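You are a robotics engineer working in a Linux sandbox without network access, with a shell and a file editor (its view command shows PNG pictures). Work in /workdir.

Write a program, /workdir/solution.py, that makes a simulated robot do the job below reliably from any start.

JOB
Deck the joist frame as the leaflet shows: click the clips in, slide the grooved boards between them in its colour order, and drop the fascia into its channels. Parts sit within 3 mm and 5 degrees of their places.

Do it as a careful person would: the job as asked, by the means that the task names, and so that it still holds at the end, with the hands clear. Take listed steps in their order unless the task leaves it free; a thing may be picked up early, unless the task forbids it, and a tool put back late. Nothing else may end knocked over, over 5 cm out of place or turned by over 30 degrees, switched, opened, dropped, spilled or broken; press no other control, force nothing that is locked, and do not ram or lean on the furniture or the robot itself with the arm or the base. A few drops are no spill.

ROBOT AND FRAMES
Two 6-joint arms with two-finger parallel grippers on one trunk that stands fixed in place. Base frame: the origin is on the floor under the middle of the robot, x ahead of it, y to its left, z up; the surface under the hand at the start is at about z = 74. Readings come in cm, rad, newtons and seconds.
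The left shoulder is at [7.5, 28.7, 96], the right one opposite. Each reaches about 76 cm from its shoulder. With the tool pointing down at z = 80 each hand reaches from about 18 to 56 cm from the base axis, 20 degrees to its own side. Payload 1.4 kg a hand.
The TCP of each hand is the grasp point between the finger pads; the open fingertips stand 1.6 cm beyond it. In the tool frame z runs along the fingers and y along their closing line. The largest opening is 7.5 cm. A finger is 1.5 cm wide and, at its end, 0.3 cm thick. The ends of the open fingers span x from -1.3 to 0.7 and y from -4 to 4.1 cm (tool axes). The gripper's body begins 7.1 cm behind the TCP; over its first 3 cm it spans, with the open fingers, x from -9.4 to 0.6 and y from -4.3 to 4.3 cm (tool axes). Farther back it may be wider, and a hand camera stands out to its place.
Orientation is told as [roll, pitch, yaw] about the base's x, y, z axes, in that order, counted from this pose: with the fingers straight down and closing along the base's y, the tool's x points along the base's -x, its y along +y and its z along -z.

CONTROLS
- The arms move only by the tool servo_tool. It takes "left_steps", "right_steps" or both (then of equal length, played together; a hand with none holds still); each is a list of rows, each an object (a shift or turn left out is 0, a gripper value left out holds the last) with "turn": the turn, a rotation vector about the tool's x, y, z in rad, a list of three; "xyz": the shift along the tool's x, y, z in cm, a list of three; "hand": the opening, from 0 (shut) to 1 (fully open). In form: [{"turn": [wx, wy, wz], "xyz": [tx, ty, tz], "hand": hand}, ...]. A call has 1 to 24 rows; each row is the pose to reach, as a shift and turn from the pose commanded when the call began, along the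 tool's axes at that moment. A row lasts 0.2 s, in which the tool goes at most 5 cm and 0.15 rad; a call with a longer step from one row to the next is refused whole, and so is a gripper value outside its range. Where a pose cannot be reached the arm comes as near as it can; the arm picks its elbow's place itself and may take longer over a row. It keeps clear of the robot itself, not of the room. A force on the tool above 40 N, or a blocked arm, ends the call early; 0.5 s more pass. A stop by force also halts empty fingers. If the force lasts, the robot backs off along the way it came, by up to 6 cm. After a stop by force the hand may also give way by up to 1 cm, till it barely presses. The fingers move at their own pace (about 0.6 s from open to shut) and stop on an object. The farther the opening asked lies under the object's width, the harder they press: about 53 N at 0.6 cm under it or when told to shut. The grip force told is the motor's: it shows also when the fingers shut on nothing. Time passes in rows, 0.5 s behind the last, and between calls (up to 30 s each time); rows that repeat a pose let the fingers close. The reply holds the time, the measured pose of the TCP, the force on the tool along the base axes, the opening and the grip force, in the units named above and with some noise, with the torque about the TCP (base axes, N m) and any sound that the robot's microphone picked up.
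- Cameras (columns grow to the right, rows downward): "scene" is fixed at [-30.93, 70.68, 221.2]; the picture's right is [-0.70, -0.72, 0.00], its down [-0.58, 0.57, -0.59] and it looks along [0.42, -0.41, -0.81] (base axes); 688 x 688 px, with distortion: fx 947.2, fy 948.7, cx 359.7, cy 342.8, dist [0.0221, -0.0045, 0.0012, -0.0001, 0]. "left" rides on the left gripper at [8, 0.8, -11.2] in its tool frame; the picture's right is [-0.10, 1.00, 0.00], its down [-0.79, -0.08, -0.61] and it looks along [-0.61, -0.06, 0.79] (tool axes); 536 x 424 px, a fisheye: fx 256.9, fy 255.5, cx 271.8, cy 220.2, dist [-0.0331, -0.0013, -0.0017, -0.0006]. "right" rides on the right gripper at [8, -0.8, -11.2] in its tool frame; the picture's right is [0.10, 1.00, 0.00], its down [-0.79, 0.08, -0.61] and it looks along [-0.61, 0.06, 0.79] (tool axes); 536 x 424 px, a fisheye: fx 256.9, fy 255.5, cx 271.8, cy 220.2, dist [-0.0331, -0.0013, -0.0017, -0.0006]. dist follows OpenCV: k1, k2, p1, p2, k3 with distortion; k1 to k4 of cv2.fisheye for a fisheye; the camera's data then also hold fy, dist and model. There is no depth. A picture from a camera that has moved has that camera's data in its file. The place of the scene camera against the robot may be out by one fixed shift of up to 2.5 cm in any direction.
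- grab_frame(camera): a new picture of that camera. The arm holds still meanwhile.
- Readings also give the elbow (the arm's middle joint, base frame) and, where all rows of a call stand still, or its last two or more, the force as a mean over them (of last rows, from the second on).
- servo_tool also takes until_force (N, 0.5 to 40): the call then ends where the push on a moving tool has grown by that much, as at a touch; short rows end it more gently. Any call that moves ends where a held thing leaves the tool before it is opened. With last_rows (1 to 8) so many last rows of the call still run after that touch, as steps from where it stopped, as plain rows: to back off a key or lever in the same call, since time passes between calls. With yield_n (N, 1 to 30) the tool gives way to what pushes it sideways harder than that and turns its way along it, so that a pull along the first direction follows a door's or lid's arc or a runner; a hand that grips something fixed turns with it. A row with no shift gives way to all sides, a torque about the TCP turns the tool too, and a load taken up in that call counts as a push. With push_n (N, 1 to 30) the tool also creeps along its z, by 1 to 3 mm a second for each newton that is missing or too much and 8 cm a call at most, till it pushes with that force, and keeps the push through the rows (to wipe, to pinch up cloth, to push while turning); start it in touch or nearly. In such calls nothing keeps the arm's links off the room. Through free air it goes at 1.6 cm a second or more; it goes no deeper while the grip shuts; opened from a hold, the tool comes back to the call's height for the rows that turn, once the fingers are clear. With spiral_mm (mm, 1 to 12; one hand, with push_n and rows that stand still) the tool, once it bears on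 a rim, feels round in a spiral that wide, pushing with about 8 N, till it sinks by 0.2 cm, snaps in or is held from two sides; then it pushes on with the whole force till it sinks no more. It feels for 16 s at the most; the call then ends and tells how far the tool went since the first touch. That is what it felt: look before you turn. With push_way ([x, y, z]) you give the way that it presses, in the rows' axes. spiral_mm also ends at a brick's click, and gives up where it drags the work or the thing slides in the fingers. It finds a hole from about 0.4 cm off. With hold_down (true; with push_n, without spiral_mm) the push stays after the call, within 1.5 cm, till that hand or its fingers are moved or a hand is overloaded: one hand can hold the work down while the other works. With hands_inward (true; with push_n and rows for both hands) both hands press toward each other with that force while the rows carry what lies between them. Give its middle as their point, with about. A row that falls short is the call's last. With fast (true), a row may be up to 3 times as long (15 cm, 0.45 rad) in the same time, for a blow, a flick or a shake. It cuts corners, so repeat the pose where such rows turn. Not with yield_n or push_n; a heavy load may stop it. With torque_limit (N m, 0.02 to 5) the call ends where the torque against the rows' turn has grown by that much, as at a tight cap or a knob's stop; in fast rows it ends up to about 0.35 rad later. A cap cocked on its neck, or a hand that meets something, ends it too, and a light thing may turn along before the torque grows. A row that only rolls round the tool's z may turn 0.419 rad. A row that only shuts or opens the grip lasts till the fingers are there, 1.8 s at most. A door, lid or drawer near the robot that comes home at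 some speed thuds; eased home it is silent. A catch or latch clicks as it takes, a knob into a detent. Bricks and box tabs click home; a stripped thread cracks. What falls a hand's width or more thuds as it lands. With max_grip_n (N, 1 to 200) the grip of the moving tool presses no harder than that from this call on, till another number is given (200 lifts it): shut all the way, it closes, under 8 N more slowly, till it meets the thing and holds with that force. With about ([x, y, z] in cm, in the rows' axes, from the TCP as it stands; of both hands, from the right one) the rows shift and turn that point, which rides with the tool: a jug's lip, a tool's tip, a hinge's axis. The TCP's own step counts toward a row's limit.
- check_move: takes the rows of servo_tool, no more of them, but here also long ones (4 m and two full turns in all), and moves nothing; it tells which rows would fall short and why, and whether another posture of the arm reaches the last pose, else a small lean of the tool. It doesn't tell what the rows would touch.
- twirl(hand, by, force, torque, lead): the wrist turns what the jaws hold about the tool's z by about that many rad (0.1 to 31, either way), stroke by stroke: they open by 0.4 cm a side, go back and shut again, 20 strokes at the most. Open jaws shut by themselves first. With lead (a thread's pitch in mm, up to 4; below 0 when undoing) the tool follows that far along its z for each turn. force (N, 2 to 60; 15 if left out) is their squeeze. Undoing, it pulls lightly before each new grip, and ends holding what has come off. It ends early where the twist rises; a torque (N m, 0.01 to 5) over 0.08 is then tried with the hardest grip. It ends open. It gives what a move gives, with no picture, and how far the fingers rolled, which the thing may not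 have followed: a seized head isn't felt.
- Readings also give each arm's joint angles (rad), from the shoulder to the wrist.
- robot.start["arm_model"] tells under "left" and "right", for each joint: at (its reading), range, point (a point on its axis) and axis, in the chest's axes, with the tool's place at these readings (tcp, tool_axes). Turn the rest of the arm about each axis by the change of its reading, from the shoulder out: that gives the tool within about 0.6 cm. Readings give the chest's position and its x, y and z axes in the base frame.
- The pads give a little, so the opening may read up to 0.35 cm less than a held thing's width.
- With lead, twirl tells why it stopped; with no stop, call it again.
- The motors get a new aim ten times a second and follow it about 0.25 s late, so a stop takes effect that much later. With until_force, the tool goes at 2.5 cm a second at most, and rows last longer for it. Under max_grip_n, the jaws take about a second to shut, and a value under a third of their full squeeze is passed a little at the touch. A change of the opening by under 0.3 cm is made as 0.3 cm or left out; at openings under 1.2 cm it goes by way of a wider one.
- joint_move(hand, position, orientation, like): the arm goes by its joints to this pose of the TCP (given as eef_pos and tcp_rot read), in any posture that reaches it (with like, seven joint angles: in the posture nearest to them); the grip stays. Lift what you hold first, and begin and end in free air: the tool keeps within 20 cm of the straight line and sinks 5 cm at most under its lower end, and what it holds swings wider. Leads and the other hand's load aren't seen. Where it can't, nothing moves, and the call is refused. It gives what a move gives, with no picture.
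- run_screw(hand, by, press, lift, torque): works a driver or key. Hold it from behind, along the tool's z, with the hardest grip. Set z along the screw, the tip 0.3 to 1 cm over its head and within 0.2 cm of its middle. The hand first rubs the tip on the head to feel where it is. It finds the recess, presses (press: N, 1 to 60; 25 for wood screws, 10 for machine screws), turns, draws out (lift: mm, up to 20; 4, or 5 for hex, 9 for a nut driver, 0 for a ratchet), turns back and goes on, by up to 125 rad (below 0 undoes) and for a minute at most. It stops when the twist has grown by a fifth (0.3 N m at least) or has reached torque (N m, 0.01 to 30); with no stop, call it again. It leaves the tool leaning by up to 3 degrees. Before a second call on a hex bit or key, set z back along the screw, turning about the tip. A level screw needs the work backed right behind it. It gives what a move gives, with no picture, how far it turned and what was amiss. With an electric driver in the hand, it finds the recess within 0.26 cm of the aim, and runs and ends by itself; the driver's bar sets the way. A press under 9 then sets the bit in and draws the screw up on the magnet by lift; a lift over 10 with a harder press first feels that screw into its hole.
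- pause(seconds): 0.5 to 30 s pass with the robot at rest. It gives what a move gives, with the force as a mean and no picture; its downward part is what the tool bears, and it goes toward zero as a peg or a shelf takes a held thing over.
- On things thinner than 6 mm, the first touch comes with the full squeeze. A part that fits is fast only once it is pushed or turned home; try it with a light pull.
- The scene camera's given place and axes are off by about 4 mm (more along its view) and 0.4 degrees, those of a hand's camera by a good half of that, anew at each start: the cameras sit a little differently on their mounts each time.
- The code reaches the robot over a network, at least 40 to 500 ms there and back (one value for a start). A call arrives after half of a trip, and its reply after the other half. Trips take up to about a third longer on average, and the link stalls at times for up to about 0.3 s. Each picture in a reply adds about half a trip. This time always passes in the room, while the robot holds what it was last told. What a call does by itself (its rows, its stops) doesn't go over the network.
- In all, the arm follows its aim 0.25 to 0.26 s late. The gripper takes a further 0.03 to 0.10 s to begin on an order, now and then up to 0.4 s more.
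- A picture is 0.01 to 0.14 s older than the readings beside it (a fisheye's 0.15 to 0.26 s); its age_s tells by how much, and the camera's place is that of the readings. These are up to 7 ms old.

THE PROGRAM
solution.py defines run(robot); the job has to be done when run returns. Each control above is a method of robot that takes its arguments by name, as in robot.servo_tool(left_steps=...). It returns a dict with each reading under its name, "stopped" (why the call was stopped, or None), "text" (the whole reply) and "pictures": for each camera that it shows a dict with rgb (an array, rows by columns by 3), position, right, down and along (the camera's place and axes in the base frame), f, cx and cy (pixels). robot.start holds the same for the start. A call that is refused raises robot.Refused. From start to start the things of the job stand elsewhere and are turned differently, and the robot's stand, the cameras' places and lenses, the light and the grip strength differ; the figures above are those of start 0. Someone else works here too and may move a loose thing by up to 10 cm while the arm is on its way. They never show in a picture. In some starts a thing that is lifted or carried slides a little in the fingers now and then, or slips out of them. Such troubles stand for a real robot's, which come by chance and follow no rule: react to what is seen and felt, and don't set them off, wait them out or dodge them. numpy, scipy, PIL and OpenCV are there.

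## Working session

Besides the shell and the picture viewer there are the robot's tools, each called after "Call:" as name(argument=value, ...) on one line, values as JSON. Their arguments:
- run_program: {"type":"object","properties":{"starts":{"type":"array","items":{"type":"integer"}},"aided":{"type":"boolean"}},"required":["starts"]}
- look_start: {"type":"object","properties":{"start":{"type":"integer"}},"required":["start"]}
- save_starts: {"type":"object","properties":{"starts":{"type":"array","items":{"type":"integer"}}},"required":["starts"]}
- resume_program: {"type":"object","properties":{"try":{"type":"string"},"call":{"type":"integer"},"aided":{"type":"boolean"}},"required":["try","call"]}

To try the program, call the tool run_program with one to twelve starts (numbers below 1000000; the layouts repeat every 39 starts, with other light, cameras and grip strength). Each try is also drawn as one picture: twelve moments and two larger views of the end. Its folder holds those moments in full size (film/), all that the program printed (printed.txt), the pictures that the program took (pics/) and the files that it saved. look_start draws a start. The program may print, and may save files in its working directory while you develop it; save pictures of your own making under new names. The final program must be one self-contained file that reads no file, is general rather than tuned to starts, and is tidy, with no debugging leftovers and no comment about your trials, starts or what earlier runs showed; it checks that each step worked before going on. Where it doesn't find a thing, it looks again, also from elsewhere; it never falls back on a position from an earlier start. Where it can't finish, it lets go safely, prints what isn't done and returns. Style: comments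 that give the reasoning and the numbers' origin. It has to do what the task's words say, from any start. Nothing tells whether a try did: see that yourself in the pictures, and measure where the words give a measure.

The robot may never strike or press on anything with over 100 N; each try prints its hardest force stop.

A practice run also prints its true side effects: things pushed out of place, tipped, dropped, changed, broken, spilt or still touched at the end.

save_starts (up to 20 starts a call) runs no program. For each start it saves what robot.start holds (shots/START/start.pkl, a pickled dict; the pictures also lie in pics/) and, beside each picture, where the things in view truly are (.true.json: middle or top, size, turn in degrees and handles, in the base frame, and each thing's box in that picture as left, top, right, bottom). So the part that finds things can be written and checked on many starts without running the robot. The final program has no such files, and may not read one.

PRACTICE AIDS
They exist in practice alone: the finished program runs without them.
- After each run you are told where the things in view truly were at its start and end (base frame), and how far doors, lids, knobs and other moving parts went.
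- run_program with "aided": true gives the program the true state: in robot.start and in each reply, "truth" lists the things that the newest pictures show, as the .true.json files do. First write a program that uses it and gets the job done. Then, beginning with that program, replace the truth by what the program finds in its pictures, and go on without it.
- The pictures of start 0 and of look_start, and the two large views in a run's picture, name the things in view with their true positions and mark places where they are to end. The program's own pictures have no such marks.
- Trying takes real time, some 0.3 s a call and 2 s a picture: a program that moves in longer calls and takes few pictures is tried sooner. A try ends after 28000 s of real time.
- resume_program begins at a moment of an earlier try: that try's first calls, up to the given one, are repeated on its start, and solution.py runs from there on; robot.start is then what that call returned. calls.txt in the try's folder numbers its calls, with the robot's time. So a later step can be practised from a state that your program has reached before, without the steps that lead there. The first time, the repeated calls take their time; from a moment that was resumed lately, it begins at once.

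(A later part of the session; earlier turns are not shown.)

```bash
cd /workdir && cat src/20_vision.py src/30_parts.py
```

```text
# ---------------------------------------------------------------------------
# Seeing: the edges of a known shape are fitted to a hand camera's picture
# ---------------------------------------------------------------------------

# Colour mixes in which a thing's top face stands out from its sides and the table.
WOOD = (1.0, 0.0, -0.45)
LIGHT = (0.5, 0.35, 0.15)
RED = (1.2, -1.0, -0.2)
WARM = (1.5, 0.0, -1.2)  # the grey board is as bright as the table, but a sixth richer in red against blue
HUE_WEIGHTS = np.float32([1, 2, 2])  # for the three parts of a shade
MID = 128.0              # pictures are scaled so that the table has this value in all three colours

# The table within the arms' reach, in cells as wide as two pixels are from a lookout.
CELL = 0.4
GRID = np.stack(np.meshgrid(np.arange(10, 85, CELL), np.arange(-58, 66, CELL), indexing='ij'), -1)


class View:
    """One fisheye picture, with a mask of the pixels that the hand does not cover."""

    def __init__(self, picture, table_colour):
        self.rgb = picture['rgb']
        self.colour = cv2.GaussianBlur(self.rgb * np.float32(MID / table_colour), (0, 0), 0.7)
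        self.focal = np.array([picture['f'], picture['fy']])
        self.centre = np.array([picture['cx'], picture['cy']])
        self.dist = np.array(picture['dist'], float)
        self.free = np.zeros(self.rgb.shape[:2], np.uint8)
        # The lens draws a disc of about one focal length in radius.
        cv2.circle(self.free, tuple(int(c) for c in self.centre), int(0.99 * picture['f']), 1, -1)
        self.free[:3] = self.free[-3:] = 0
        self.blocks = []  # (pose before the camera, boxes) of other things that may stand in the way

    def bend(self, angle):
        a2, k = angle * angle, self.dist
        return 1 + a2 * (k[0] + a2 * (k[1] + a2 * (k[2] + a2 * k[3])))

    def project(self, points):
        r = np.hypot(points[..., 0], points[..., 1]) + 1e-9
        angle = np.minimum(np.arctan2(r, points[..., 2]), 1.6)
        return points[..., :2] * (angle * self.bend(angle) / r)[..., None] * self.focal + self.centre

    def rays(self, pixels):
        xy = (np.asarray(pixels, float) - self.centre) / self.focal
        r = norm(xy, axis=-1, keepdims=True) + 1e-9
        angle = r
        for _ in range(6):
            angle = r / self.bend(angle)
        return np.concatenate([xy * np.sin(angle) / r, np.cos(angle)], axis=-1)

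    def cover(self, points, margin=4):
        """Mask the convex outline of these points (camera frame) and a margin in pixels."""
        pairs = (points[:, None] + points[None]).reshape(-1, 3) / 2  # straight edges bulge in a fisheye
        hull = cv2.convexHull(self.project(pairs).astype(np.int32))
        cv2.fillConvexPoly(self.free, hull, 0)
        cv2.polylines(self.free, [hull], True, 0, 2 * margin + 1)

    def sees(self, pixels):
        return sample(self.free, pixels, cv2.INTER_NEAREST) > 0

    def shows(self, points):
        """Which of these points (camera frame) are in sight."""
        seen = self.sees(self.project(points))
        for T, boxes in self.blocks:
            seen &= ~behind(apply(inv(T), points), inv(T)[:3, 3], boxes)
        return seen

    def mix(self, tint):
        return self.colour @ np.float32(tint)

    def from_above(self, image, camera, height):
        """The image laid onto GRID at this height, and which cells are in sight."""
        pixels = self.project(apply(inv(camera), np.dstack([GRID, np.full(GRID.shape[:2], height)])))
        return sample(image, pixels), self.sees(pixels)


def shade(colours):
    """Logs of green, red/green and green/blue, all 0 for the table."""
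    red, green, blue = np.moveaxis(np.log(np.maximum(colours, 2) / MID), -1, 0)
    return np.stack([green, red - green, green - blue], -1)


def sample(image, pixels, how=cv2.INTER_LINEAR):
    flat = np.asarray(pixels, np.float32).reshape(-1, 2)
    n = len(flat)
    grid = np.resize(flat, (n // 1000 + 1, 1000, 2))  # remap takes no side over 32767
    values = cv2.remap(image, grid, None, how).reshape((-1,) + image.shape[2:])[:n]
    return values.reshape(np.shape(pixels)[:-1] + image.shape[2:])


class Shape:
    """Sample points on a rigid thing's edges, and the boxes that can hide them.

    An edge is (start, end, bright, count); `bright` points from the edge into
    the side that looks brighter in `tint`.
    """

    def __init__(self, edges, tint, solids=()):
        points, along, bright = [], [], []
        for a, b, side, count in edges:
            a, b = np.array(a, float), np.array(b, float)
            for t in (np.arange(count) + 0.5) / count:
                points.append(a + t * (b - a))
                along.append((b - a) / norm(b - a))
                bright.append(side)
        self.points, self.along, self.bright = np.array(points), np.array(along), np.array(bright, float)
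        self.tint, self.solids = tint, list(solids)
        self.tints = np.tile(tint, (len(points), 1))  # per sample, for edges that show in another mix

    def only(self, keep):
        self.points, self.along, self.bright, self.tints = (a[keep] for a in (self.points, self.along, self.bright, self.tints))
        return self

    def outline(self, view, T):
        """Pixels of the samples, their normals towards the bright side, and which are in sight."""
        pixels = view.project(apply(T, self.points))
        along = view.project(apply(T, self.points + 0.02 * self.along)) - pixels
        normals = along[:, ::-1] * [-1, 1] / (norm(along, axis=1, keepdims=True) + 1e-9)
        side = view.project(apply(T, self.points + 0.02 * self.bright)) - pixels
        normals *= np.sign((normals * side).sum(1, keepdims=True) + 1e-12)
        return pixels, normals, view.shows(apply(T, self.points)) & ~behind(self.points, inv(T)[:3, 3], self.solids)


def silhouette(view, T, parts, spacing=0.12):
    """The outline of a dark thing made of convex parts, as it shows from about this pose."""
    flats = [view.project(apply(T, part)).astype(np.float32) for part in parts]
    hulls = [cv2.convexHull(flat, returnPoints=False).ravel() for flat in flats]
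    eye, edges = inv(T)[:3, 3], []
    for part, hull in zip(parts, hulls):
        for a, b in zip(part[hull], part[np.roll(hull, 1)]):
            out = np.cross(b - a, a - eye)
            out *= np.sign(out @ (a - part.mean(0))) / norm(out)
            # Blur rounds the corners, so the last millimetre at either end is left out.
            length = norm(np.cross(b - a, a - eye)) / norm(a - eye)
            if length > 0.25:
                trim = (b - a) * 0.08 / length
                edges.append((a + trim, b - trim, out, max(1, round((length - 0.16) / spacing))))
    shape = Shape(edges, LIGHT)
    outside = view.project(apply(T, shape.points + 0.08 * shape.bright))
    keep = [all(cv2.pointPolygonTest(flat[hull], tuple(pixel), False) < 0 for flat, hull in zip(flats, hulls))
            for pixel in outside]
    return shape.only(keep)


def behind(points, eye, boxes):
    """Which points are hidden from the eye by one of the boxes (shrunk so their own edges show)."""
    way = eye - points
    way[np.abs(way) < 1e-9] = 1e-9
    hidden = np.zeros(len(points), bool)
    for box in boxes:
        low, high = np.array(box, float).T
        a, b = (low + 0.03 - points) / way, (high - 0.03 - points) / way
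        enter, leave = np.minimum(a, b).max(1), np.maximum(a, b).min(1)
        hidden |= (leave > np.maximum(enter, 0)) & (enter < 1)
    return hidden


def edge_offsets(image, tints, pixels, normals, reach, weak=0.06):
    """Offset in pixels along each normal to the clearest dark-to-bright step, and whether there is one."""
    steps = np.arange(-reach - 1.5, reach + 1.51, 0.5)
    across = normals[:, ::-1] * [-1.2, 1.2]
    lines = pixels[:, None] + steps[None, :, None] * normals[:, None]
    colours = sum(sample(image, lines + k * across[:, None], cv2.INTER_CUBIC) for k in (-1, 0, 1)) / 3
    profile = (colours * tints[:, None]).sum(2)
    rise, steps = profile[:, 4:] - profile[:, :-4], steps[2:-2]
    mid = rise[:, 1:-1]
    peaks = (mid >= rise[:, :-2]) & (mid >= rise[:, 2:]) & (mid > weak * (np.abs(profile[:, 3:-3]) + 25))
    merit = np.where(peaks, np.sqrt(np.abs(mid)) * np.exp(-0.5 * (steps[1:-1] / reach) ** 2), 0)
    rows, k = np.arange(len(pixels)), merit.argmax(1) + 1
    a, b, c = rise[rows, k - 1], rise[rows, k], rise[rows, k + 1]
    return steps[k] + 0.25 * (a - c) / np.minimum(a - 2 * b + c, -1e-6), merit.max(1) > 0


def nudged(T, step):
    return T @ pose(step[:3], turned(step[3:]))


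class Fit:
    """A shape's pose in the camera frame; `share` of the `count` samples in sight lie on an edge."""

    def __init__(self, T, share, count):
        self.T, self.share, self.count = T, share, count

    def hits(self):
        return self.share * self.count


def refine(view, shape, guess, slack, reaches=(6, 4, 3, 2, 2), start=None):
    """Gauss-Newton fit of a pose to the picture's edges.

    `slack` holds the expected errors of the guess along (cm) and about
    (degrees) the shape's own axes; they settle what the edges leave open.
    """
    prior = 1 / np.r_[slack[:3], np.radians(slack[3:])] ** 2
    T = guess if start is None else start
    for reach in reaches:
        pixels, normals, seen = shape.outline(view, T)
        offsets, found = edge_offsets(view.colour, shape.tints, pixels, normals, reach)
        slope = np.stack([((view.project(apply(T, shape.points + 0.01 * axis)) - pixels) * normals).sum(1) / 0.01
                          for axis in np.eye(3)], 1)
        J = np.hstack([slope, np.cross(shape.points, slope)])
        drift = inv(guess) @ T
        drift = np.r_[drift[:3, 3], rotvec(drift)]
        step = np.zeros(6)
        for scale in (reach, reach / 2, reach / 4, reach / 4):
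            # Edges are good to about 0.5 px; far outliers count next to nothing.
            weight = (seen & found) / (1 + ((offsets - J @ step) / scale) ** 2) ** 2 / 0.5 ** 2
            step = np.linalg.solve(J.T @ (weight[:, None] * J) + np.diag(prior), J.T @ (weight * offsets) - prior * drift)
        T = nudged(T, step)
    hits = seen & found & (np.abs(offsets - J @ step) < 0.9)
    return Fit(T, hits.sum() / max(seen.sum(), 1), int(seen.sum()))


def search(view, shape, guess, slack, radius=24, starts=1):
    """Like refine, but first slides the outline over the picture by up to `radius` pixels.

    Further starts are drawn from the slack, for guesses that are off in scale or turn too.
    """
    tints, kinds = np.unique(shape.tints, axis=0, return_inverse=True)
    images = [cv2.GaussianBlur(view.mix(tint), (0, 0), 1.5) for tint in tints]
    slopes = [np.dstack(np.gradient(image)[::-1]) / (np.abs(image)[..., None] + 25) * view.free[..., None] for image in images]
    span = np.arange(-radius, radius + 1, 2.0)
    slides = np.stack(np.meshgrid(span, span), -1).reshape(-1, 2)
    draws = np.random.default_rng(0).normal(size=(starts, 6)) * np.r_[slack[:3], np.radians(slack[3:])]
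    draws[0] = 0
    fits = []
    for draw in draws:
        T = nudged(guess, draw)
        pixels, normals, seen = shape.outline(view, T)
        if seen.sum() < 8:
            continue
        merit = 0
        for kind, slope in enumerate(slopes):
            own = seen & (kinds.ravel() == kind)
            merit += np.tanh((sample(slope, pixels[own] + slides[:, None]) * normals[own]).sum(2) / 0.04).sum(1)
        pixels = pixels[seen]
        slide = slides[np.argmax(merit * (1 - 0.1 * (slides ** 2).sum(1) / radius ** 2))]
        before, after = view.rays(pixels.mean(0)), view.rays(pixels.mean(0) + slide)
        T = pose((after - before) * norm(apply(T, shape.points[seen].mean(0)))) @ T
        fits.append(refine(view, shape, guess, slack, (8, 6, 4, 3, 2, 2), T))
    return max(fits, key=Fit.hits, default=Fit(guess, 0.0, 0))


def box_outline(size, T):
    """The edges of a box (axes amid its top) that show when it stands like this before the camera."""
    half, axes, edges = np.array(size) / 2 - 0.03, np.eye(3), []  # the edges are slightly rounded
    middle = -size[2] / 2 * axes[2]
    eye = inv(T)[:3, 3] - middle
    for a, b, c in ((0, 1, 2), (0, 2, 1), (1, 2, 0)):
        for sa, sb in ((1, 1), (1, -1), (-1, 1), (-1, -1)):
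            spot, run = sa * half[a] * axes[a] + sb * half[b] * axes[b], (half[c] - 0.15) * axes[c]
            way = eye - spot
            # How wide the two faces look (rad; below 0 when turned away). One of under 4 px blurs into its edge.
            widths = np.array([sa * way[a] * size[b], sb * way[b] * size[a]]) / (way @ way)
            if widths.max() > 0 and not 0 < widths.min() < 0.015:
                edges.append((middle + spot - run, middle + spot + run, np.cross(run, way) / norm(np.cross(run, way)),
                              int(np.clip(4 * size[c], 6, 45))))
    return Shape(edges, LIGHT)


def track(view, size, guess, slack):
    """Fit a box against any background: its edges are where the colour changes, whichever way.

    Poses are drawn from the slack, then ever closer round the best ones, and the last are refined.
    """
    spread, draw = np.r_[slack[:3], np.radians(slack[3:])], np.random.default_rng(0).normal
    shape, best = box_outline(size, guess), np.zeros((1, 6))
    _, normals, seen = shape.outline(view, guess)
    blocked = ~seen & view.sees(view.project(apply(guess, shape.points)))
    for scale, width, keep in ((1, 4, 40), (0.4, 3, 20), (0.2, 2.5, 10), (0.1, 2, 4)):
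        hues = cv2.GaussianBlur(shade(view.colour) * HUE_WEIGHTS, (0, 0), width / 3)
        tries = np.vstack([best, np.resize(best, (2000, 6)) + scale * draw(size=(2000, 6))])
        moves = tries * spread
        pixels = view.project(apply(guess, shape.points @ turned(moves[:, 3:]).transpose(0, 2, 1) + moves[:, None, :3]))
        steps = norm(sample(hues, pixels + width * normals) - sample(hues, pixels - width * normals), axis=-1)
        # A sample out of sight counts like a doubtful edge, and a far-fetched pose has to be clearly better.
        merit = np.where(view.sees(pixels) & ~blocked, np.tanh(steps / 0.2), 0.5).mean(1)
        best = tries[np.argsort(0.004 * (tries ** 2).sum(1) - merit)[:keep]]
    fits = []
    for move in best * spread:
        T = nudged(guess, move)
        for reaches in ((3, 2), (2, 2)):
            shape = box_outline(size, T)
            pixels, normals, _ = shape.outline(view, T)
            sides = [sample(view.colour, pixels + way * normals) for way in (2.5, -2.5)]
            change = sides[0] - sides[1]
            change = 3 * change - 2 * change.mean(1, keepdims=True)  # hue counts threefold: grain and shadows leave it alone
            distinct = norm((shade(sides[0]) - shade(sides[1])) * HUE_WEIGHTS, axis=1, keepdims=True) > 0.05
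            shape.tints = distinct * change / (norm(change, axis=1, keepdims=True) + 1e-9)
            fit = refine(view, shape, guess, slack, reaches, T)
            T = fit.T
        fits.append(fit)
    return max(fits, key=Fit.hits)


def sweep(view, camera, height, shape, yaws, likeness=None, keep=1):
    """Level poses anywhere on the table at which the shape's top edges show best, with their merits.

    `likeness` is an image of how well each pixel's colour suits the thing's top.
    """
    top, seen = view.from_above(view.mix(shape.tint), camera, height)
    top = cv2.GaussianBlur(top, (0, 0), 1.0)
    slope = np.dstack(np.gradient(top)) / (np.abs(top)[..., None] + 25)
    slope *= (cv2.erode(seen.astype(np.uint8), np.ones((3, 3))) / (norm(slope, axis=2) + 0.03))[..., None]
    on_top = np.abs(shape.points[:, 2]) < 0.01
    points, inward = shape.points[on_top], shape.bright[on_top]
    reach = int(norm(points, axis=1).max() / CELL) + 2

    def summed(image, spots, weights):
        kernel = np.zeros((2 * reach + 1, 2 * reach + 1), np.float32)
        np.add.at(kernel, tuple(np.round(spots[:, :2] / CELL).astype(int).T + reach), weights)
        return cv2.filter2D(image.astype(np.float32), -1, kernel, borderType=cv2.BORDER_CONSTANT) / len(spots)

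    if likeness is not None:
        likeness = view.from_above(likeness, camera, height)[0] * seen
    merits = []
    for yaw in yaws:
        T, merit = spin(yaw=yaw), 0
        for axis in (0, 1):
            merit += summed(slope @ T[:2, axis], apply(T, points), inward[:, axis])
        if likeness is not None:
            merit = np.maximum(merit, 0) * summed(likeness, apply(T, np.vstack([0.3 * points, 0.7 * points])), 1)
        merits.append(merit)
    best, which, found = np.max(merits, 0), np.argmax(merits, 0), []
    for _ in range(keep):
        cell = np.unravel_index(best.argmax(), best.shape)
        found.append((best[cell], shift(*GRID[cell], height) @ spin(yaw=yaws[which[cell]])))
        best[norm(GRID - GRID[cell], axis=2) < 2] = -1
    return found


# ---------------------------------------------------------------------------
# The kit's measures, taken from pictures of it from several sides
# ---------------------------------------------------------------------------

TABLE = 74.0
# Frame axes: origin on the joists' top amid the eight slots, x towards the back stop, y to the left.
FRAME_HEIGHT = 5.0
JOIST_X, JOIST_HALF = 5.0, 1.91
SLOT_YS = (9.6, 3.2, -3.2, -9.6)
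SLOT_HALF = (0.8, 0.3)
RAIL_IN, RAIL_OUT, RAIL_FRONT, RAIL_BACK = 11.52, 13.67, -8.55, 10.45
STOP_X, STOP_TOP = 8.55, 2.9
FRAME_BOXES = [((-10.65, RAIL_BACK), (-RAIL_OUT, RAIL_OUT), (-FRAME_HEIGHT, 0)),
               ((-8.5, RAIL_BACK), (-RAIL_IN, RAIL_IN), (0, STOP_TOP))]
FRAME_SOLIDS = [((x - JOIST_HALF, x + JOIST_HALF), (-RAIL_IN, RAIL_IN), (-FRAME_HEIGHT, 0)) for x in (-JOIST_X, JOIST_X)] + \
               [((RAIL_FRONT, RAIL_BACK), y, (-FRAME_HEIGHT, 0)) for y in ((-RAIL_OUT, -RAIL_IN), (RAIL_IN, RAIL_OUT))] + \
               [((STOP_X, RAIL_BACK), (-RAIL_IN, RAIL_IN), (-FRAME_HEIGHT, STOP_TOP))]
LEAFLET_BOX = ((17, 35), (-34, 16), (-FRAME_HEIGHT, 22))  # it stands behind the frame and leans away
PLATFORM_BOX = ((-15, 15.3), (-45.5, 45.5), (85, 90))     # the robot's own, in base axes
BOARD = (17.0, 5.6, 2.5)
# Holder axes: origin amid its top, x along the clips' fins.
HOLDER_SEATS = [(x, y) for x in (-2.5, 2.5) for y in (5.7, 1.9, -1.9, -5.7)]
# Clip axes: origin where the fin stands on the wood, x along the fin.
CLIP_TOP, CLIP_TENON = 2.45, 1.2
CLIP_BOX = ((-1.3, 1.3), (-0.95, 0.95), (-CLIP_TENON, CLIP_TOP))


def prism(plan, heights):
    """Corners of an upright prism whose plan is mirrored about x and y."""
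    return np.array([(a * x, b * y, z) for x, y in plan for a in (1, -1) for b in (1, -1) for z in heights])


CLIP_PARTS = [prism([(0.77, 0.29)], (-CLIP_TENON, 0)),          # tenon
              prism([(0.81, 0.34), (1.3, 0.1)], (0, CLIP_TOP)),  # fin
              prism([(0.55, 0.94), (1.3, 0.6)], (1.14, 1.34))]   # wings


def clip_solids(x, y, z=0.0):
    """Boxes round a standing clip's fin and wings, with 1.5 mm to spare."""
    return [((x - 1.45, x + 1.45), (y - 0.45, y + 0.45), (z - 0.2, z + CLIP_TOP + 0.15)),
            ((x - 1.45, x + 1.45), (y - 1.1, y + 1.1), (z + 0.95, z + 1.55))]


def frame_shape(extra_solids=()):
    edges = []
    for x in (-JOIST_X, JOIST_X):
        for s in (-1, 1):
            edges.append(((x + s * JOIST_HALF, -RAIL_IN, 0), (x + s * JOIST_HALF, RAIL_IN, 0), (-s, 0, 0), 30))
            for y in SLOT_YS:
                dx, dy = s * SLOT_HALF[0], s * SLOT_HALF[1]
                edges.append(((x - 0.6, y + dy, 0), (x + 0.6, y + dy, 0), (0, s, 0), 4))
                edges.append(((x + dx, y - 0.1, 0), (x + dx, y + 0.1, 0), (s, 0, 0), 1))
    for s in (-1, 1):
        inner, outer = s * RAIL_IN, s * RAIL_OUT
        edges += [((RAIL_FRONT, outer, 0), (RAIL_BACK, outer, 0), (0, -s, 0), 30),
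                  ((-3, inner, 0), (3, inner, 0), (0, s, 0), 10),
                  ((RAIL_FRONT, inner, 0), (-7, inner, 0), (0, s, 0), 3),
                  ((RAIL_FRONT, inner, 0), (RAIL_FRONT, outer, 0), (1, 0, 0), 5),
                  ((STOP_X, inner, STOP_TOP), (RAIL_BACK, inner, STOP_TOP), (0, -s, 0), 3)]
    edges.append(((STOP_X, -RAIL_IN, STOP_TOP), (STOP_X, RAIL_IN, STOP_TOP), (1, 0, 0), 24))
    return Shape(edges, WOOD, FRAME_SOLIDS + list(extra_solids))


class Thing:
    """A loose box on the table. Its axes start amid its top; `T` is where it was last seen.

    `colour` is the shade of its top, and `spread` how far its hue may stray from that.
    """

    def __init__(self, name, size, tint, colour, spread=0.12):
        self.name, self.size, self.tint, self.colour, self.spread = name, size, tint, np.array(colour), spread
        self.box = ((-size[0] / 2, size[0] / 2), (-size[1] / 2, size[1] / 2), (-size[2], 0))
        self.height = TABLE + size[2]
        self.solids = []
        self.T = None

    def rest_at(self, T):
        self.T = shift(*T[:2, 3], self.height) @ spin(yaw=heading(T))

    def shape(self, seen=None):
        """The top's edges. Given its pose before the camera, those over a side in sight go by brightness."""
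        edges, half = [], np.array([self.size[0] / 2, self.size[1] / 2, 0])
        for axis in (0, 1):
            run = half * np.eye(3)[1 - axis]
            for out in (np.eye(3)[axis], -np.eye(3)[axis]):
                edges.append((half * out - run, half * out + run, -out, max(6, int(3 * self.size[1 - axis]))))
        shape = Shape(edges, self.tint, self.solids)
        if seen is not None:
            ways = inv(seen)[:3, 3] - shape.points
            # The side's height as an angle; 0.008 rad are two pixels.
            shape.tints[self.size[2] * (ways * -shape.bright).sum(1) / (ways ** 2).sum(1) > 0.008] = LIGHT
        return shape

    def likeness(self, colours):
        # The arms' shadows can halve the brightness, but leave the hue alone.
        return np.exp(-0.5 * norm((shade(colours) - self.colour) / (0.6, self.spread, self.spread), axis=-1) ** 2)

    def shows(self, view, fit, least, share=0.75):
        """Whether a fit has at least this part of the outline in sight, on edges and round the right colour."""
        points = self.shape().points
        inner = apply(fit.T, np.vstack([0.4 * points, 0.85 * points]))
        pixels = view.project(inner[view.shows(inner)])
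        likeness = np.quantile(self.likeness(sample(view.colour, pixels)), 0.7) if len(pixels) else 0
        print(f'   {self.name} {fit.share:.2f}/{fit.count} like {likeness:.2f}')  #DBG
        return fit.count > least * len(points) and fit.share > share and likeness > 0.3


# Outline of the open right gripper as its camera sees it (tool axes; the left one is its mirror
# image): per finger the pad's far edge and the outer edge, each from the tip back.
FINGER_OUTLINES = {
    -1: ([(0.26, -3.78, 1.79), (-1.15, -3.75, 1.04), (-4.47, -3.92, -2.98)],
         [(0.58, -4.02, 1.59), (0.60, -4.50, -1.19), (0.52, -6.12, -4.90), (0.35, -6.27, -6.10)]),
    1: ([(0.33, 3.82, 1.73), (-0.75, 3.74, 1.39), (-5.04, 3.97, -3.61)],
        [(0.64, 4.01, 1.44), (0.64, 4.48, -1.20), (0.65, 6.28, -5.55)])}
FULL_GAP = 7.5


def finger_lines(mirror, gap):
    """Per finger: its side (+-1 along the tool's y) and both outlines at this opening."""
    for side, lines in FINGER_OUTLINES.items():
        closing = (0, side * (gap - FULL_GAP) / 2, 0)
        yield side * mirror, [(np.array(line) + closing) * (1, mirror, 1) for line in lines]


def hand_hull(mirror, gap):
    """Balls (centre in tool axes, radius) round the camera, its bracket, the fingers and the body's corners."""
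    balls = [(8.8, -0.7 * mirror, -12.3, 2.0), (4, 0, -13, 1.0)]
    for s in (-1, 1):
        balls += [(x, s * (gap / 2 + r), z, r) for x, z, r in ((0, 1.3, 0.15), (0.2, -1.2, 0.4), (-2.6, -1.2, 0.4),
                                                               (0, -3.5, 0.8), (-0.6, -5.5, 1.2), (-6, -5.5, 1.2))]
        balls.append((-8.4, s * 3.3, -8, 1.2))
    return np.array(balls)


def hand_boxes(gap):
    """Boxes (tool axes) round the fingers' ends, their roots, the body, the wrist and the camera."""
    tips, roots = gap / 2 + 0.9, gap / 2 + 2.6
    return [((-3.4, 0.9), (-tips, tips), (-1.3, 1.9)), ((-6.5, 0.9), (-roots, roots), (-7, -1.3)),
            ((-9.6, 2), (-5, 5), (-10.5, -6.5)), ((-6, 6), (-6, 6), (-28, -10.5)), ((0, 10.3), (-2.3, 2.3), (-14, -10.6))]


def finger_shape(mirror, gap):
    edges = []
    for side, lines in finger_lines(mirror, gap):
        for line, bright in zip(lines, (-side, side)):
            for a, b in zip(line, line[1:]):
                edges.append((a + 0.1 * (b - a), b - 0.1 * (b - a), (0, bright, 0), 8))
    return Shape(edges, LIGHT)
```

```bash
cd /workdir && cat src/40_hand.py
```

```text
# ---------------------------------------------------------------------------
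# Arms and hands
# ---------------------------------------------------------------------------

JOINTS = [0, 1, 3, 4, 5, 6]  # the third of the seven readings is a dummy


def camera_pose(picture):
    axes = np.array([picture[name] for name in ('right', 'down', 'along')]).T
    return pose(picture['position'], turned(rotvec(axes)))


class Arm:
    """The arm's kinematics, from the model that the robot gives at the start."""

    def __init__(self, start, side):
        model = start['arm_model'][side]
        chest = pose(start['chest position'], np.array(start['chest axes']).T)
        self.home = np.array(model['at'])[JOINTS]
        self.axes = np.array(model['axis'])[JOINTS] @ chest[:3, :3].T
        self.axes /= norm(self.axes, axis=1, keepdims=True)
        self.pivots = apply(chest, np.array(model['point'])[JOINTS])
        self.limits = np.array(model['range'])[JOINTS].T
        self.tool = chest @ pose(model['tcp'], turned(rotvec(np.array(model['tool_axes']).T)))

    def forward(self, joints):
        """Tool pose and its Jacobian."""
        T, axes, pivots = np.eye(4), [], []
        for axis, pivot, R in zip(self.axes, self.pivots, turned(self.axes * (joints - self.home)[:, None])):
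            axes.append(T[:3, :3] @ axis)
            pivots.append(apply(T, pivot))
            T = T @ pose(pivot - R @ pivot, R)
        T = T @ self.tool
        return T, np.vstack([np.cross(axes, T[:3, 3] - pivots).T, np.transpose(axes)])

    def solve(self, target, joints=None):
        """Joint angles for a tool pose, or None if it is out of reach."""
        joints = self.home if joints is None else joints
        scale = np.array([1, 1, 1, 20, 20, 20.0])  # a radian counts like the hand's length
        for _ in range(40):
            T, J = self.forward(joints)
            miss = np.r_[target[:3, 3] - T[:3, 3], rotvec(target[:3, :3] @ T[:3, :3].T)] * scale
            if norm(miss) < 0.005:
                return joints
            J = J * scale[:, None]
            step = J.T @ np.linalg.solve(J @ J.T + 0.2 * np.eye(6), miss)
            joints = np.clip(joints + step * min(1, 0.4 / np.abs(step).max()), *self.limits)
        return None

    def allows(self, joints, elbow):
        """A solution with the elbow still bent by that much (rad) and no joint at its stop."""
        return joints is not None and joints[2] > elbow and \
            np.all(joints > self.limits[0] + 0.06) and np.all(joints < self.limits[1] - 0.06)


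class Hand:
    """One hand. Poses given to it are true ones: `offset` and `twist` turn readings into them."""

    def __init__(self, robot, side):
        self.robot, self.side = robot, side
        self.mirror = 1 if side == 'right' else -1
        self.arm = Arm(robot.start, side)
        self.offset, self.twist = np.zeros(3), np.eye(3)
        self.table_colour = np.array([140.0, 128.0, 110.0])  # a first guess: the room's light is warm
        self.load = None  # the width of what it holds
        self.note(robot.start)
        self.aim = self.reading
        self.first_picture = robot.start['pictures'][side]
        self.mount = self.given_mount = inv(self.reading) @ camera_pose(self.first_picture)

    def note(self, reply):
        R = Rotation.from_euler('xyz', reply[self.side + '_tcp_rot']).as_matrix() @ DOWN
        self.reading = pose(reply[self.side + '_eef_pos'], R)
        self.joints = np.array(reply[self.side + '_joint angles'])[JOINTS]
        self.force = np.array(reply[self.side + '_wrist_force'])
        self.gap = reply[self.side + '_finger_gap']
        self.reply = reply

    @property
    def pose(self):
        return self.as_true(self.reading)

    @property
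    def camera(self):
        return self.pose @ self.mount

    def as_true(self, T):
        return pose(T[:3, 3] + self.offset, self.twist @ T[:3, :3])

    def as_read(self, T):
        return pose(T[:3, 3] - self.offset, self.twist.T @ T[:3, :3])

    def correct(self, true_camera, reading=None):
        """Take over where a picture showed the camera to be (at an earlier reading, if given)."""
        T, reading = true_camera @ inv(self.mount), self.reading if reading is None else reading
        self.offset = T[:3, 3] - reading[:3, 3]
        self.twist = turned(rotvec(T[:3, :3] @ reading[:3, :3].T))

    def reaches(self, T, elbow=0.45):
        return self.arm.allows(self.arm.solve(self.as_read(T)), elbow)

    def strain(self, T):
        """What a pose costs: infinite out of reach, and something where the arm is stretched or its wrist wound up."""
        joints = self.arm.solve(self.as_read(T))
        if not self.arm.allows(joints, 0.45):
            return np.inf
        spare = min((joints - self.arm.limits[0]).min(), (self.arm.limits[1] - joints).min())
        return 6 * max(0, 1.0 - joints[2]) + 10 * max(0, 0.25 - spare)

    def drawn_in(self, T):
        """The pose, drawn towards the shoulder until the elbow is well bent."""
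        inward = (self.arm.pivots[0] - T[:3, 3]) * (1, 1, 0)
        steps = (pose(inward / norm(inward) * step) @ T for step in range(8))
        return next((step for step in steps if self.reaches(step, 0.7)), T)

    def detour(self, start, end):
        """Poses to pass on the way, if a straight line would run a joint into its stop: those of a move by the joints."""
        first, last = (self.arm.solve(self.as_read(T)) for T in (start, end))
        joints, parts = first, np.arange(1, 6) / 6
        for part in parts:
            if joints is not None:
                joints = self.arm.solve(self.as_read(between(start, end, part)), joints)
        if first is None or last is None or (joints is not None and np.abs(joints - last).max() < 1):
            return []
        vias = [self.as_true(self.arm.forward(first + part * (last - first))[0]) for part in parts]
        print('   DETOUR')  #DBG
        return [pose((*T[:2, 3], between(start, end, part)[2, 3]), T[:3, :3]) for T, part in zip(vias, parts)]

    def told(self, words):
        return words in self.reply['text']

    def send(self, aims, gap=None, **options):
        """One call through these commanded poses; tells whether it ran to its end."""
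        rows = []
        for aim in aims:
            step = inv(self.aim) @ aim
            rows.append({'xyz': step[:3, 3].tolist(), 'turn': rotvec(step).tolist()})
            if gap is not None:
                rows[-1]['hand'] = gap / FULL_GAP
        self.note(self.robot.servo_tool(**{self.side + '_steps': rows}, **options))
        # A call that is cut short leaves the command where the tool stands.
        whole = not self.reply['stopped'] and not self.told('out of reach') and not self.told('now the measured')
        self.aim = aims[-1] if whole else self.reading
        extra = [t for t in self.reply['text'].split('\n') if not t.startswith(('left_', 'right_', 'time_s', 'chest', 'left joints', 'right joints'))]  #DBG
        print(f"   {self.side[0]} t={self.reply['time_s']} n={len(rows)} at {self.pose[:3, 3]} lag {self.reading[:3, 3] - aims[-1][:3, 3]} F {self.force} gap {self.gap}/{self.reply[self.side + '_gripper_force']:.0f} { {k: v for k, v in options.items() if k != 'push_way'} or ''} {extra or ''}")  #DBG
        if self.told('heard') and not self.told('heard: snap'): print('!', self.reply['time_s'], [t for t in extra if 'heard' in t])  #DBG
        if self.load and self.gap < 0.55 * self.load:
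            self.load = None
            raise Slip(f'what the {self.side} hand held has slipped out')
        return whole

    def follow(self, aims, gap=None, pace=4.5, rest=1, **options):
        """Go through commanded poses in straight lines at up to `pace` cm a row, then rest some rows.

        The arms are springy and would swing on after a sudden stop, so each leg is eased in and out.
        """
        rows, last = [], self.aim
        for aim in aims:
            way, turn = aim[:3, 3] - last[:3, 3], rotvec(aim[:3, :3] @ last[:3, :3].T)
            count = int(np.ceil(np.pi / 2 * max(norm(way) / pace, norm(turn) / 0.14, 1e-6)))
            rows += [between(last, aim, part) for part in (1 - np.cos(np.pi * np.arange(1, count + 1) / count)) / 2]
            last = aim
        rows += [last] * rest
        calls = np.array_split(np.arange(len(rows)), (len(rows) + 23) // 24)
        return all(self.send(rows[call[0]:call[-1] + 1], gap, **options) for call in calls)

    def move(self, *targets, **options):
        return self.follow([self.as_read(T) for T in targets], **options)

    def settle(self, target, within=0.1, tries=3, above=0.15, askew=0.015, point=shift()):
        """Joint friction leaves the tool some millimetres off its command, so aim off by what is missing.

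        It is content with `point` (tool axes) `within` this distance sideways, up to `above` too high or low,
        and `askew` (rad).
        """
        for attempt in range(tries + 1):
            miss, turn = ((target - self.pose) @ point)[:3, 3], rotvec(target[:3, :3] @ self.pose[:3, :3].T)
            if norm(miss[:2]) < within and abs(miss[2]) < above and norm(turn) < askew:
                return True
            # A turn smaller than that would only be swallowed by the wrist's friction.
            turn = turned(turn * (norm(turn) >= askew))
            way = miss - (turn - np.eye(3)) @ self.pose[:3, :3] @ point[:3, 3]
            # Friction accounts for a centimetre; a tool that lags more is up against something.
            blocked = attempt and norm(self.aim[:3, 3] - self.reading[:3, 3]) > 1.8
            if attempt == tries or blocked or not self.follow([pose(self.aim[:3, 3] + way, turn @ self.aim[:3, :3])], pace=1.5):
                return False

    def slide(self, way, **options):
        """Shift the command by this much along the base's axes."""
        return self.follow([pose(way) @ self.aim], **options)

    def grip(self, gap):
        self.load = None
        self.send([self.aim] * 3, gap)

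    def view(self, picture, gap):
        """A picture of this hand's camera with the hand's own parts masked."""
        view, to_camera = View(picture, self.table_colour), inv(self.mount)
        for side, lines in finger_lines(self.mirror, gap):
            for part in (slice(0, 2), slice(1, None)):
                view.cover(apply(to_camera, np.vstack([line[part] for line in lines])))
            root = ((-5, 0.6), side * (gap / 2 + np.array([0.25, 2.4])), (-7.5, -5))
            view.cover(apply(to_camera, corners(root)))
        # The rack and the body behind it, in slices, since the fisheye bends their edge.
        for y in np.arange(-4.8, 4, 1.6):
            view.cover(apply(to_camera, corners(((0, 0.7), (y, y + 1.6), (-14, -6.5)))))
        return view

    def look(self, masked=True):
        """A picture taken at rest: it is a quarter of a second old, so a swinging hand would be misplaced."""
        for _ in range(3):
            picture = self.robot.grab_frame(camera=self.side)['pictures'][self.side]
            moved = norm((self.reading @ self.given_mount)[:3, 3] - picture['position'])
            if moved < 0.22:
                break
            print('   swinging', moved)  #DBG
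            self.note(self.robot.pause(seconds=0.5))
        view = self.view(picture, self.gap) if masked else View(picture, self.table_colour)
        LOG.append(dict(side=self.side, picture=picture, reading=self.reading, pose=self.pose, mount=self.mount, white=self.table_colour, gap=self.gap, t=self.reply['time_s']))  #DBG
        print(f'   pic {len(LOG) - 1} {self.side}')  #DBG
        return view

    def calibrate(self):
        """The camera sits some 2 mm off its given place; its view of the open fingers tells how."""
        view = self.look(masked=False)
        # Turned about the camera, so that the slack stays a shift of 2 mm and a turn of 0.2 degrees.
        shape = finger_shape(self.mirror, self.gap)
        shape.points = shape.points - self.mount[:3, 3]
        to_eye = pose(self.mount[:3, 3])
        fit = search(view, shape, inv(self.mount) @ to_eye, (0.2, 0.2, 0.2, 0.2, 0.2, 0.2), radius=10)
        print('calib', self.side, fit.share, fit.count, show(to_eye @ inv(fit.T)))  #DBG
        if fit.share > 0.6:
            self.mount = to_eye @ inv(fit.T)
        return fit.share > 0.6
```

```bash
cd /workdir && cat src/50_room.py
```

```text
# ---------------------------------------------------------------------------
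# The work place: what is where
# ---------------------------------------------------------------------------

UP = np.array([0.0, 0.0, 1.0])
# Tool poses (x, y, z, lean) of the left hand from which its camera overlooks the table; the right
# hand's are their mirror images. An idle hand waits further out, so that the other can reach across the middle.
LOOKOUTS = [(31, 27, 102, 22), (25, 27, 102, 0), (36, 10, 102, 22), (38, 40, 100, 25), (26, 8, 102, 0)]
ASIDE = (28, 45, 102, 15)
# The fascia, 7.5 cm high, is the tallest thing on the table; fingers and load pass 2.5 cm over it.
CLEAR = TABLE + 10
TABLE_TOP = ((-30, 24), (-52, 41), (-8, 6))  # in frame axes; what lies further off belongs to other work


class Room:
    """Both hands and all that they have seen. The frame is screwed down, so it anchors every pose."""

    def __init__(self, robot):
        self.left, self.right = self.hands = Hand(robot, 'left'), Hand(robot, 'right')
        self.frame = None
        self.holder = Thing('clip holder', (10, 16, 2), WOOD, (-0.05, 0.19, 0.33))
        self.fascia = Thing('fascia', (25.6, 1.6, 7.5), LIGHT, (0.55, 0.0, 0.0))
        self.grey = Thing('grey board', BOARD, WARM, (-0.05, 0.06, 0.09), spread=0.05)
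        self.beige = Thing('beige board', BOARD, WOOD, (0.15, 0.18, 0.37))
        self.red = Thing('red board', BOARD, RED, (-0.8, 0.65, 0.28), spread=0.18)
        self.loose = [self.fascia, self.red, self.holder, self.beige, self.grey]  # the plainest to see first
        self.seats = list(HOLDER_SEATS)   # of the holder, with a clip in them
        self.parked = []                  # slots in which a clip stands loose
        self.clicked = []                 # slots in which a clip is home
        self.laid = {}                    # lanes with a board, and how far it is from home

    def other(self, hand):
        return self.left if hand is self.right else self.right

    # -- getting about ------------------------------------------------------

    def clearance(self, hand, T, gap, but=()):
        """Least distance of the hand in this pose from the things on the table and the robot's platform."""
        balls = hand_hull(hand.mirror, gap)
        boxes = [(np.eye(4), PLATFORM_BOX), (self.frame, LEAFLET_BOX)]
        boxes += [(self.frame, box) for box in FRAME_BOXES if 'frame' not in but]
        boxes += [(thing.T, box) for thing in self.loose if thing.T is not None and thing not in but
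                  for box in [thing.box] + thing.solids]
        centres = apply(T, balls[:, :3])
        return min((distance_to_box(centres, place, box) - balls[:, 3]).min() for place, box in boxes)

    def in_sight(self, hand, T, thing, place):
        """How much of the outline of a thing at this place the others leave in sight of a hand at T."""
        points, eye = apply(place, thing.shape().points), (T @ hand.mount)[:3, 3]
        hidden = [behind(apply(inv(other), points), apply(inv(other), eye), [grown(box, 0.6)]) for other, box in self.obstacles(thing)]
        return 1 - np.any(hidden, 0).mean()

    def travel(self, hand, target, gap=None, height=CLEAR + 2):
        """Up to `height` (of the TCP), across, and down to the target; the other hand makes way first."""
        other = self.other(hand)
        aside = self.lookout(other, ASIDE)
        if norm(other.pose[:3, 3] - aside[:3, 3]) > 4:
            self.go(other, aside)
        self.go(hand, target, gap, height)

    def go(self, hand, target, gap=None, height=CLEAR + 2):
        way = [target]
        if norm(hand.pose[:2, 3] - target[:2, 3]) > 3 or norm(rotvec(inv(hand.pose) @ target)) > 0.5:
            up, over = (hand.drawn_in(shift(z=height - T[2, 3]) @ T) if T[2, 3] < height else None for T in (hand.pose, target))
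            way = [up, *hand.detour(hand.pose if up is None else up, target if over is None else over), over, target]
            way = [T for T in way if T is not None]
        if not hand.move(*way, gap=gap, rest=2):
            raise Setback(f'the {hand.side} arm was stopped on its way')
        # In free air the tool is within a centimetre of its true command, whatever a press has left over.
        if norm(hand.aim[:3, 3] - hand.reading[:3, 3]) > 1.0:
            hand.aim = hand.reading

    def lookout(self, hand, where=LOOKOUTS[0]):
        x, y, z, lean = where
        return tool_at((x, -hand.mirror * y, z), lean)

    def withdraw(self, gap=None):
        """Both hands to their lookouts, the higher one first."""
        for hand in sorted(self.hands, key=lambda hand: -hand.pose[2, 3]):
            if norm((hand.pose - self.lookout(hand))[:3]) > 1.2:
                self.go(hand, self.lookout(hand))
            if gap is not None and abs(hand.gap - gap) > 0.5:
                hand.grip(gap)

    # -- the frame ----------------------------------------------------------

    def fittings(self, but=None):
        """Boxes round the clips and boards on the frame, `but` the board in this lane."""
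        solids = [box for slot in self.parked + self.clicked for box in clip_solids(*slot)]
        return solids + [((-8.7 - short, 8.8 - short), (y - 2.95, y + 2.95), (-0.1, BOARD[2] + 0.1))
                         for y, short in self.laid.items() if y != but]

    def frame_edges(self):
        return frame_shape(self.fittings())

    def spot_frame(self, hand, view):
        """The frame's pose before the camera, or None. The wrist may be tilted by 6 degrees from its reading."""
        shape, guesses = self.frame_edges(), []
        for roll in (-4, 0, 4):
            for pitch in (-4, 0, 4):
                camera = pose(hand.camera[:3, 3], (spin(roll, pitch) @ hand.camera)[:3, :3])
                merit, T = sweep(view, camera, TABLE + FRAME_HEIGHT, shape, np.arange(-9, 10, 3))[0]
                guesses.append((merit, inv(camera) @ T))
        guesses.sort(key=lambda guess: -guess[0])
        fit = max((search(view, shape, T, (1.5, 1.5, 1.5, 3, 3, 3), 8) for _, T in guesses[:4]), key=Fit.hits)
        print('spot frame', fit.share, fit.count)  #DBG
        return fit.T if fit.share > 0.75 and fit.count > 150 else None

    def sight_frame(self, hand, view):
        """Correct the hand's pose by the frame in its picture; tells whether the frame showed."""
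        shape = self.frame_edges()
        for starts in (1, 8):
            fit = search(view, shape, inv(hand.camera) @ self.frame, (1, 1, 1, 3, 3, 3), starts=starts)
            if fit.share > 0.85:
                break
        good = fit.share > 0.7 and fit.count > 50
        if good:
            hand.correct(self.frame @ inv(fit.T))
        print(f'   frame {fit.share:.2f}/{fit.count} offset {hand.offset} twist {np.degrees(rotvec(hand.twist))}')  #DBG
        return good

    def survey(self):
        """Calibrate both cameras and anchor the frame."""
        sightings = []
        for hand in self.hands:
            self.go(hand, self.lookout(hand), FULL_GAP)
        for hand in self.hands:
            calibrated = False
            for where in LOOKOUTS:
                if where != LOOKOUTS[0]:
                    self.travel(hand, self.lookout(hand, where))
                calibrated = calibrated or hand.calibrate()
                view = hand.look()
                seen = self.spot_frame(hand, view)
                if calibrated and seen is not None:
                    sightings.append((hand, view, inv(seen), hand.reading))
                    break
            else:
                raise Setback(f'the {hand.side} camera does not find the joist frame')
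        # A hand's position reads far better than its turn, so the line between the hands gives the frame's heading.
        in_frame = np.array([(camera @ inv(hand.mount))[:2, 3] for hand, _, camera, _ in sightings])
        as_read = np.array([reading[:2, 3] for *_, reading in sightings])
        self.frame = spin(yaw=np.angle(complex(*(as_read[0] - as_read[1])) / complex(*(in_frame[0] - in_frame[1])), True))
        self.frame[:3, 3] = (*(as_read.mean(0) - self.frame[:2, :2] @ in_frame.mean(0)), TABLE + FRAME_HEIGHT)
        print('frame', show(self.frame))  #DBG
        for hand, view, camera, reading in sightings:
            camera = self.frame @ camera
            hand.correct(camera, reading)
            # The commonest hue before the frame and beside it is the bare table's.
            top, seen = view.from_above(view.colour, camera, TABLE)
            off = np.abs(GRID - self.frame[:2, 3] + (4, 0))
            cells = top[seen & (off[..., 0] < 20) & (off[..., 1] < 36) & ((off[..., 0] > 13) | (off[..., 1] > 16))]
            hues = shade(cells)[:, 1:]
            alike = max((norm(hues - hue, axis=1) < 0.06 for hue in hues[::50]), key=np.sum)
            balance = np.median(cells[alike], 0) / MID
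            hand.table_colour = hand.table_colour * balance
            view.colour /= balance
            print('table', hand.table_colour, alike.mean())  #DBG
        # The boards lie to the left of the frame, holder and fascia to its right.
        for hand, view, camera, _ in sightings[::-1]:
            self.spot(view, self.frame @ camera, [t for t in self.loose if (t.size == BOARD) == (hand is self.left)])

    # -- loose things -------------------------------------------------------

    def obstacles(self, thing):
        """Poses and boxes of the frame and the other loose things."""
        return [(self.frame, box) for box in FRAME_BOXES] + \
               [(other.T, other.box) for other in self.loose if other is not thing and other.T is not None]

    def spot(self, view, camera, things):
        """Look all over one picture for these things."""
        self.holder.solids = [box for seat in self.seats for box in clip_solids(*seat)]
        free = view.free
        for thing in things:
            # What stands higher than its top hides it, and what is nearly as high could be taken for it.
            view.free = free.copy()
            for T, (x, y, (low, high)) in self.obstacles(thing):
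                low = max(low, thing.height - 0.6 - T[2, 3])
                if low < high:
                    view.cover(apply(inv(camera) @ T, corners((x, y, (low, high)))), 1)
            shape, likeness = thing.shape(), thing.likeness(view.colour).astype(np.float32)
            fits = [refine(view, thing.shape(inv(camera) @ T), inv(camera) @ T, (1, 1, 0.3, 1, 1, 4), (8, 6, 4, 3, 2, 2))
                    for _, T in sweep(view, camera, thing.height, shape, np.arange(-90, 90, 4), likeness, 4)]
            fits = [fit for fit in fits if distance_to_box((camera @ fit.T)[:3, 3], self.frame, TABLE_TOP) == 0 and
                    thing.shows(view, fit, 0.6)]
            if fits:
                thing.rest_at(camera @ max(fits, key=Fit.hits).T)
                print('spotted', thing.name, show(thing.T))  #DBG
        view.free = free

    def review(self):
        """Somebody else works here too: see from the lookouts whether the loose things are still where they were."""
        self.withdraw(FULL_GAP)
        views = [(hand, hand.look()) for hand in self.hands]
        views = [(hand.camera, view) for hand, view in views if self.sight_frame(hand, view)]
        for thing in self.loose:
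            shares = []
            for camera, view in views if thing.T is not None else []:
                view.blocks = [(inv(camera) @ T, [box]) for T, box in self.obstacles(thing)]
                fit = search(view, thing.shape(inv(camera) @ thing.T), inv(camera) @ thing.T, (0.5, 0.5, 0.2, 1, 1, 2), 6)
                if fit.count > 0.5 * len(thing.shape().points):
                    shares.append(fit.share)
            print('   review', thing.name, np.array(shares))  #DBG
            if shares and max(shares) < 0.55:
                thing.T = None
        for camera, view in views:
            view.blocks = []
            self.spot(view, camera, [thing for thing in self.loose if thing.T is None])

    def find(self, thing):
        """Go from lookout to lookout until the thing is seen."""
        hands = self.hands if thing.size == BOARD else self.hands[::-1]
        for hand, where in itertools.product(hands, LOOKOUTS):
            if thing.T is not None:
                return
            self.travel(hand, self.lookout(hand, where), FULL_GAP)
            view = hand.look()
            self.sight_frame(hand, view)
            self.spot(view, hand.camera, [thing])
        if thing.T is None:
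            raise Setback(f'the {thing.name} is nowhere to be seen')

    def sight(self, hand, thing):
        """From close by: update where the thing lies, and the hand's tilt and height by it."""
        view, narrow = hand.look(), thing is self.fascia
        if narrow:
            self.sight_frame(hand, view)
        guess = inv(hand.camera) @ thing.T
        view.blocks = [(inv(hand.camera) @ T, [grown(box, 0.3)]) for T, box in self.obstacles(thing)]
        for starts in (1, 8):
            fit = search(view, thing.shape(guess), guess, (1, 1, 0.7, 2, 2, 4), starts=starts)
            if fit.share > 0.85:
                break
        moved = inv(guess) @ fit.T
        if not thing.shows(view, fit, 0.35, 0.6 if narrow else 0.75) or (narrow and abs(moved[0, 3]) > 3):
            thing.T = None
            raise Setback(f'the {thing.name} is not where it was')
        if narrow:
            # Seen end on, it tells little but its heading and its place between the fingers.
            thing.T = thing.T @ shift(y=moved[1, 3]) @ spin(yaw=heading(moved))
        else:
            hand.correct(levelled(hand.camera, fit.T, thing.height))
            thing.rest_at(hand.camera @ fit.T)
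        print('   at', show(thing.T), 'twist', np.degrees(rotvec(hand.twist)), 'moved', show(moved))  #DBG
```

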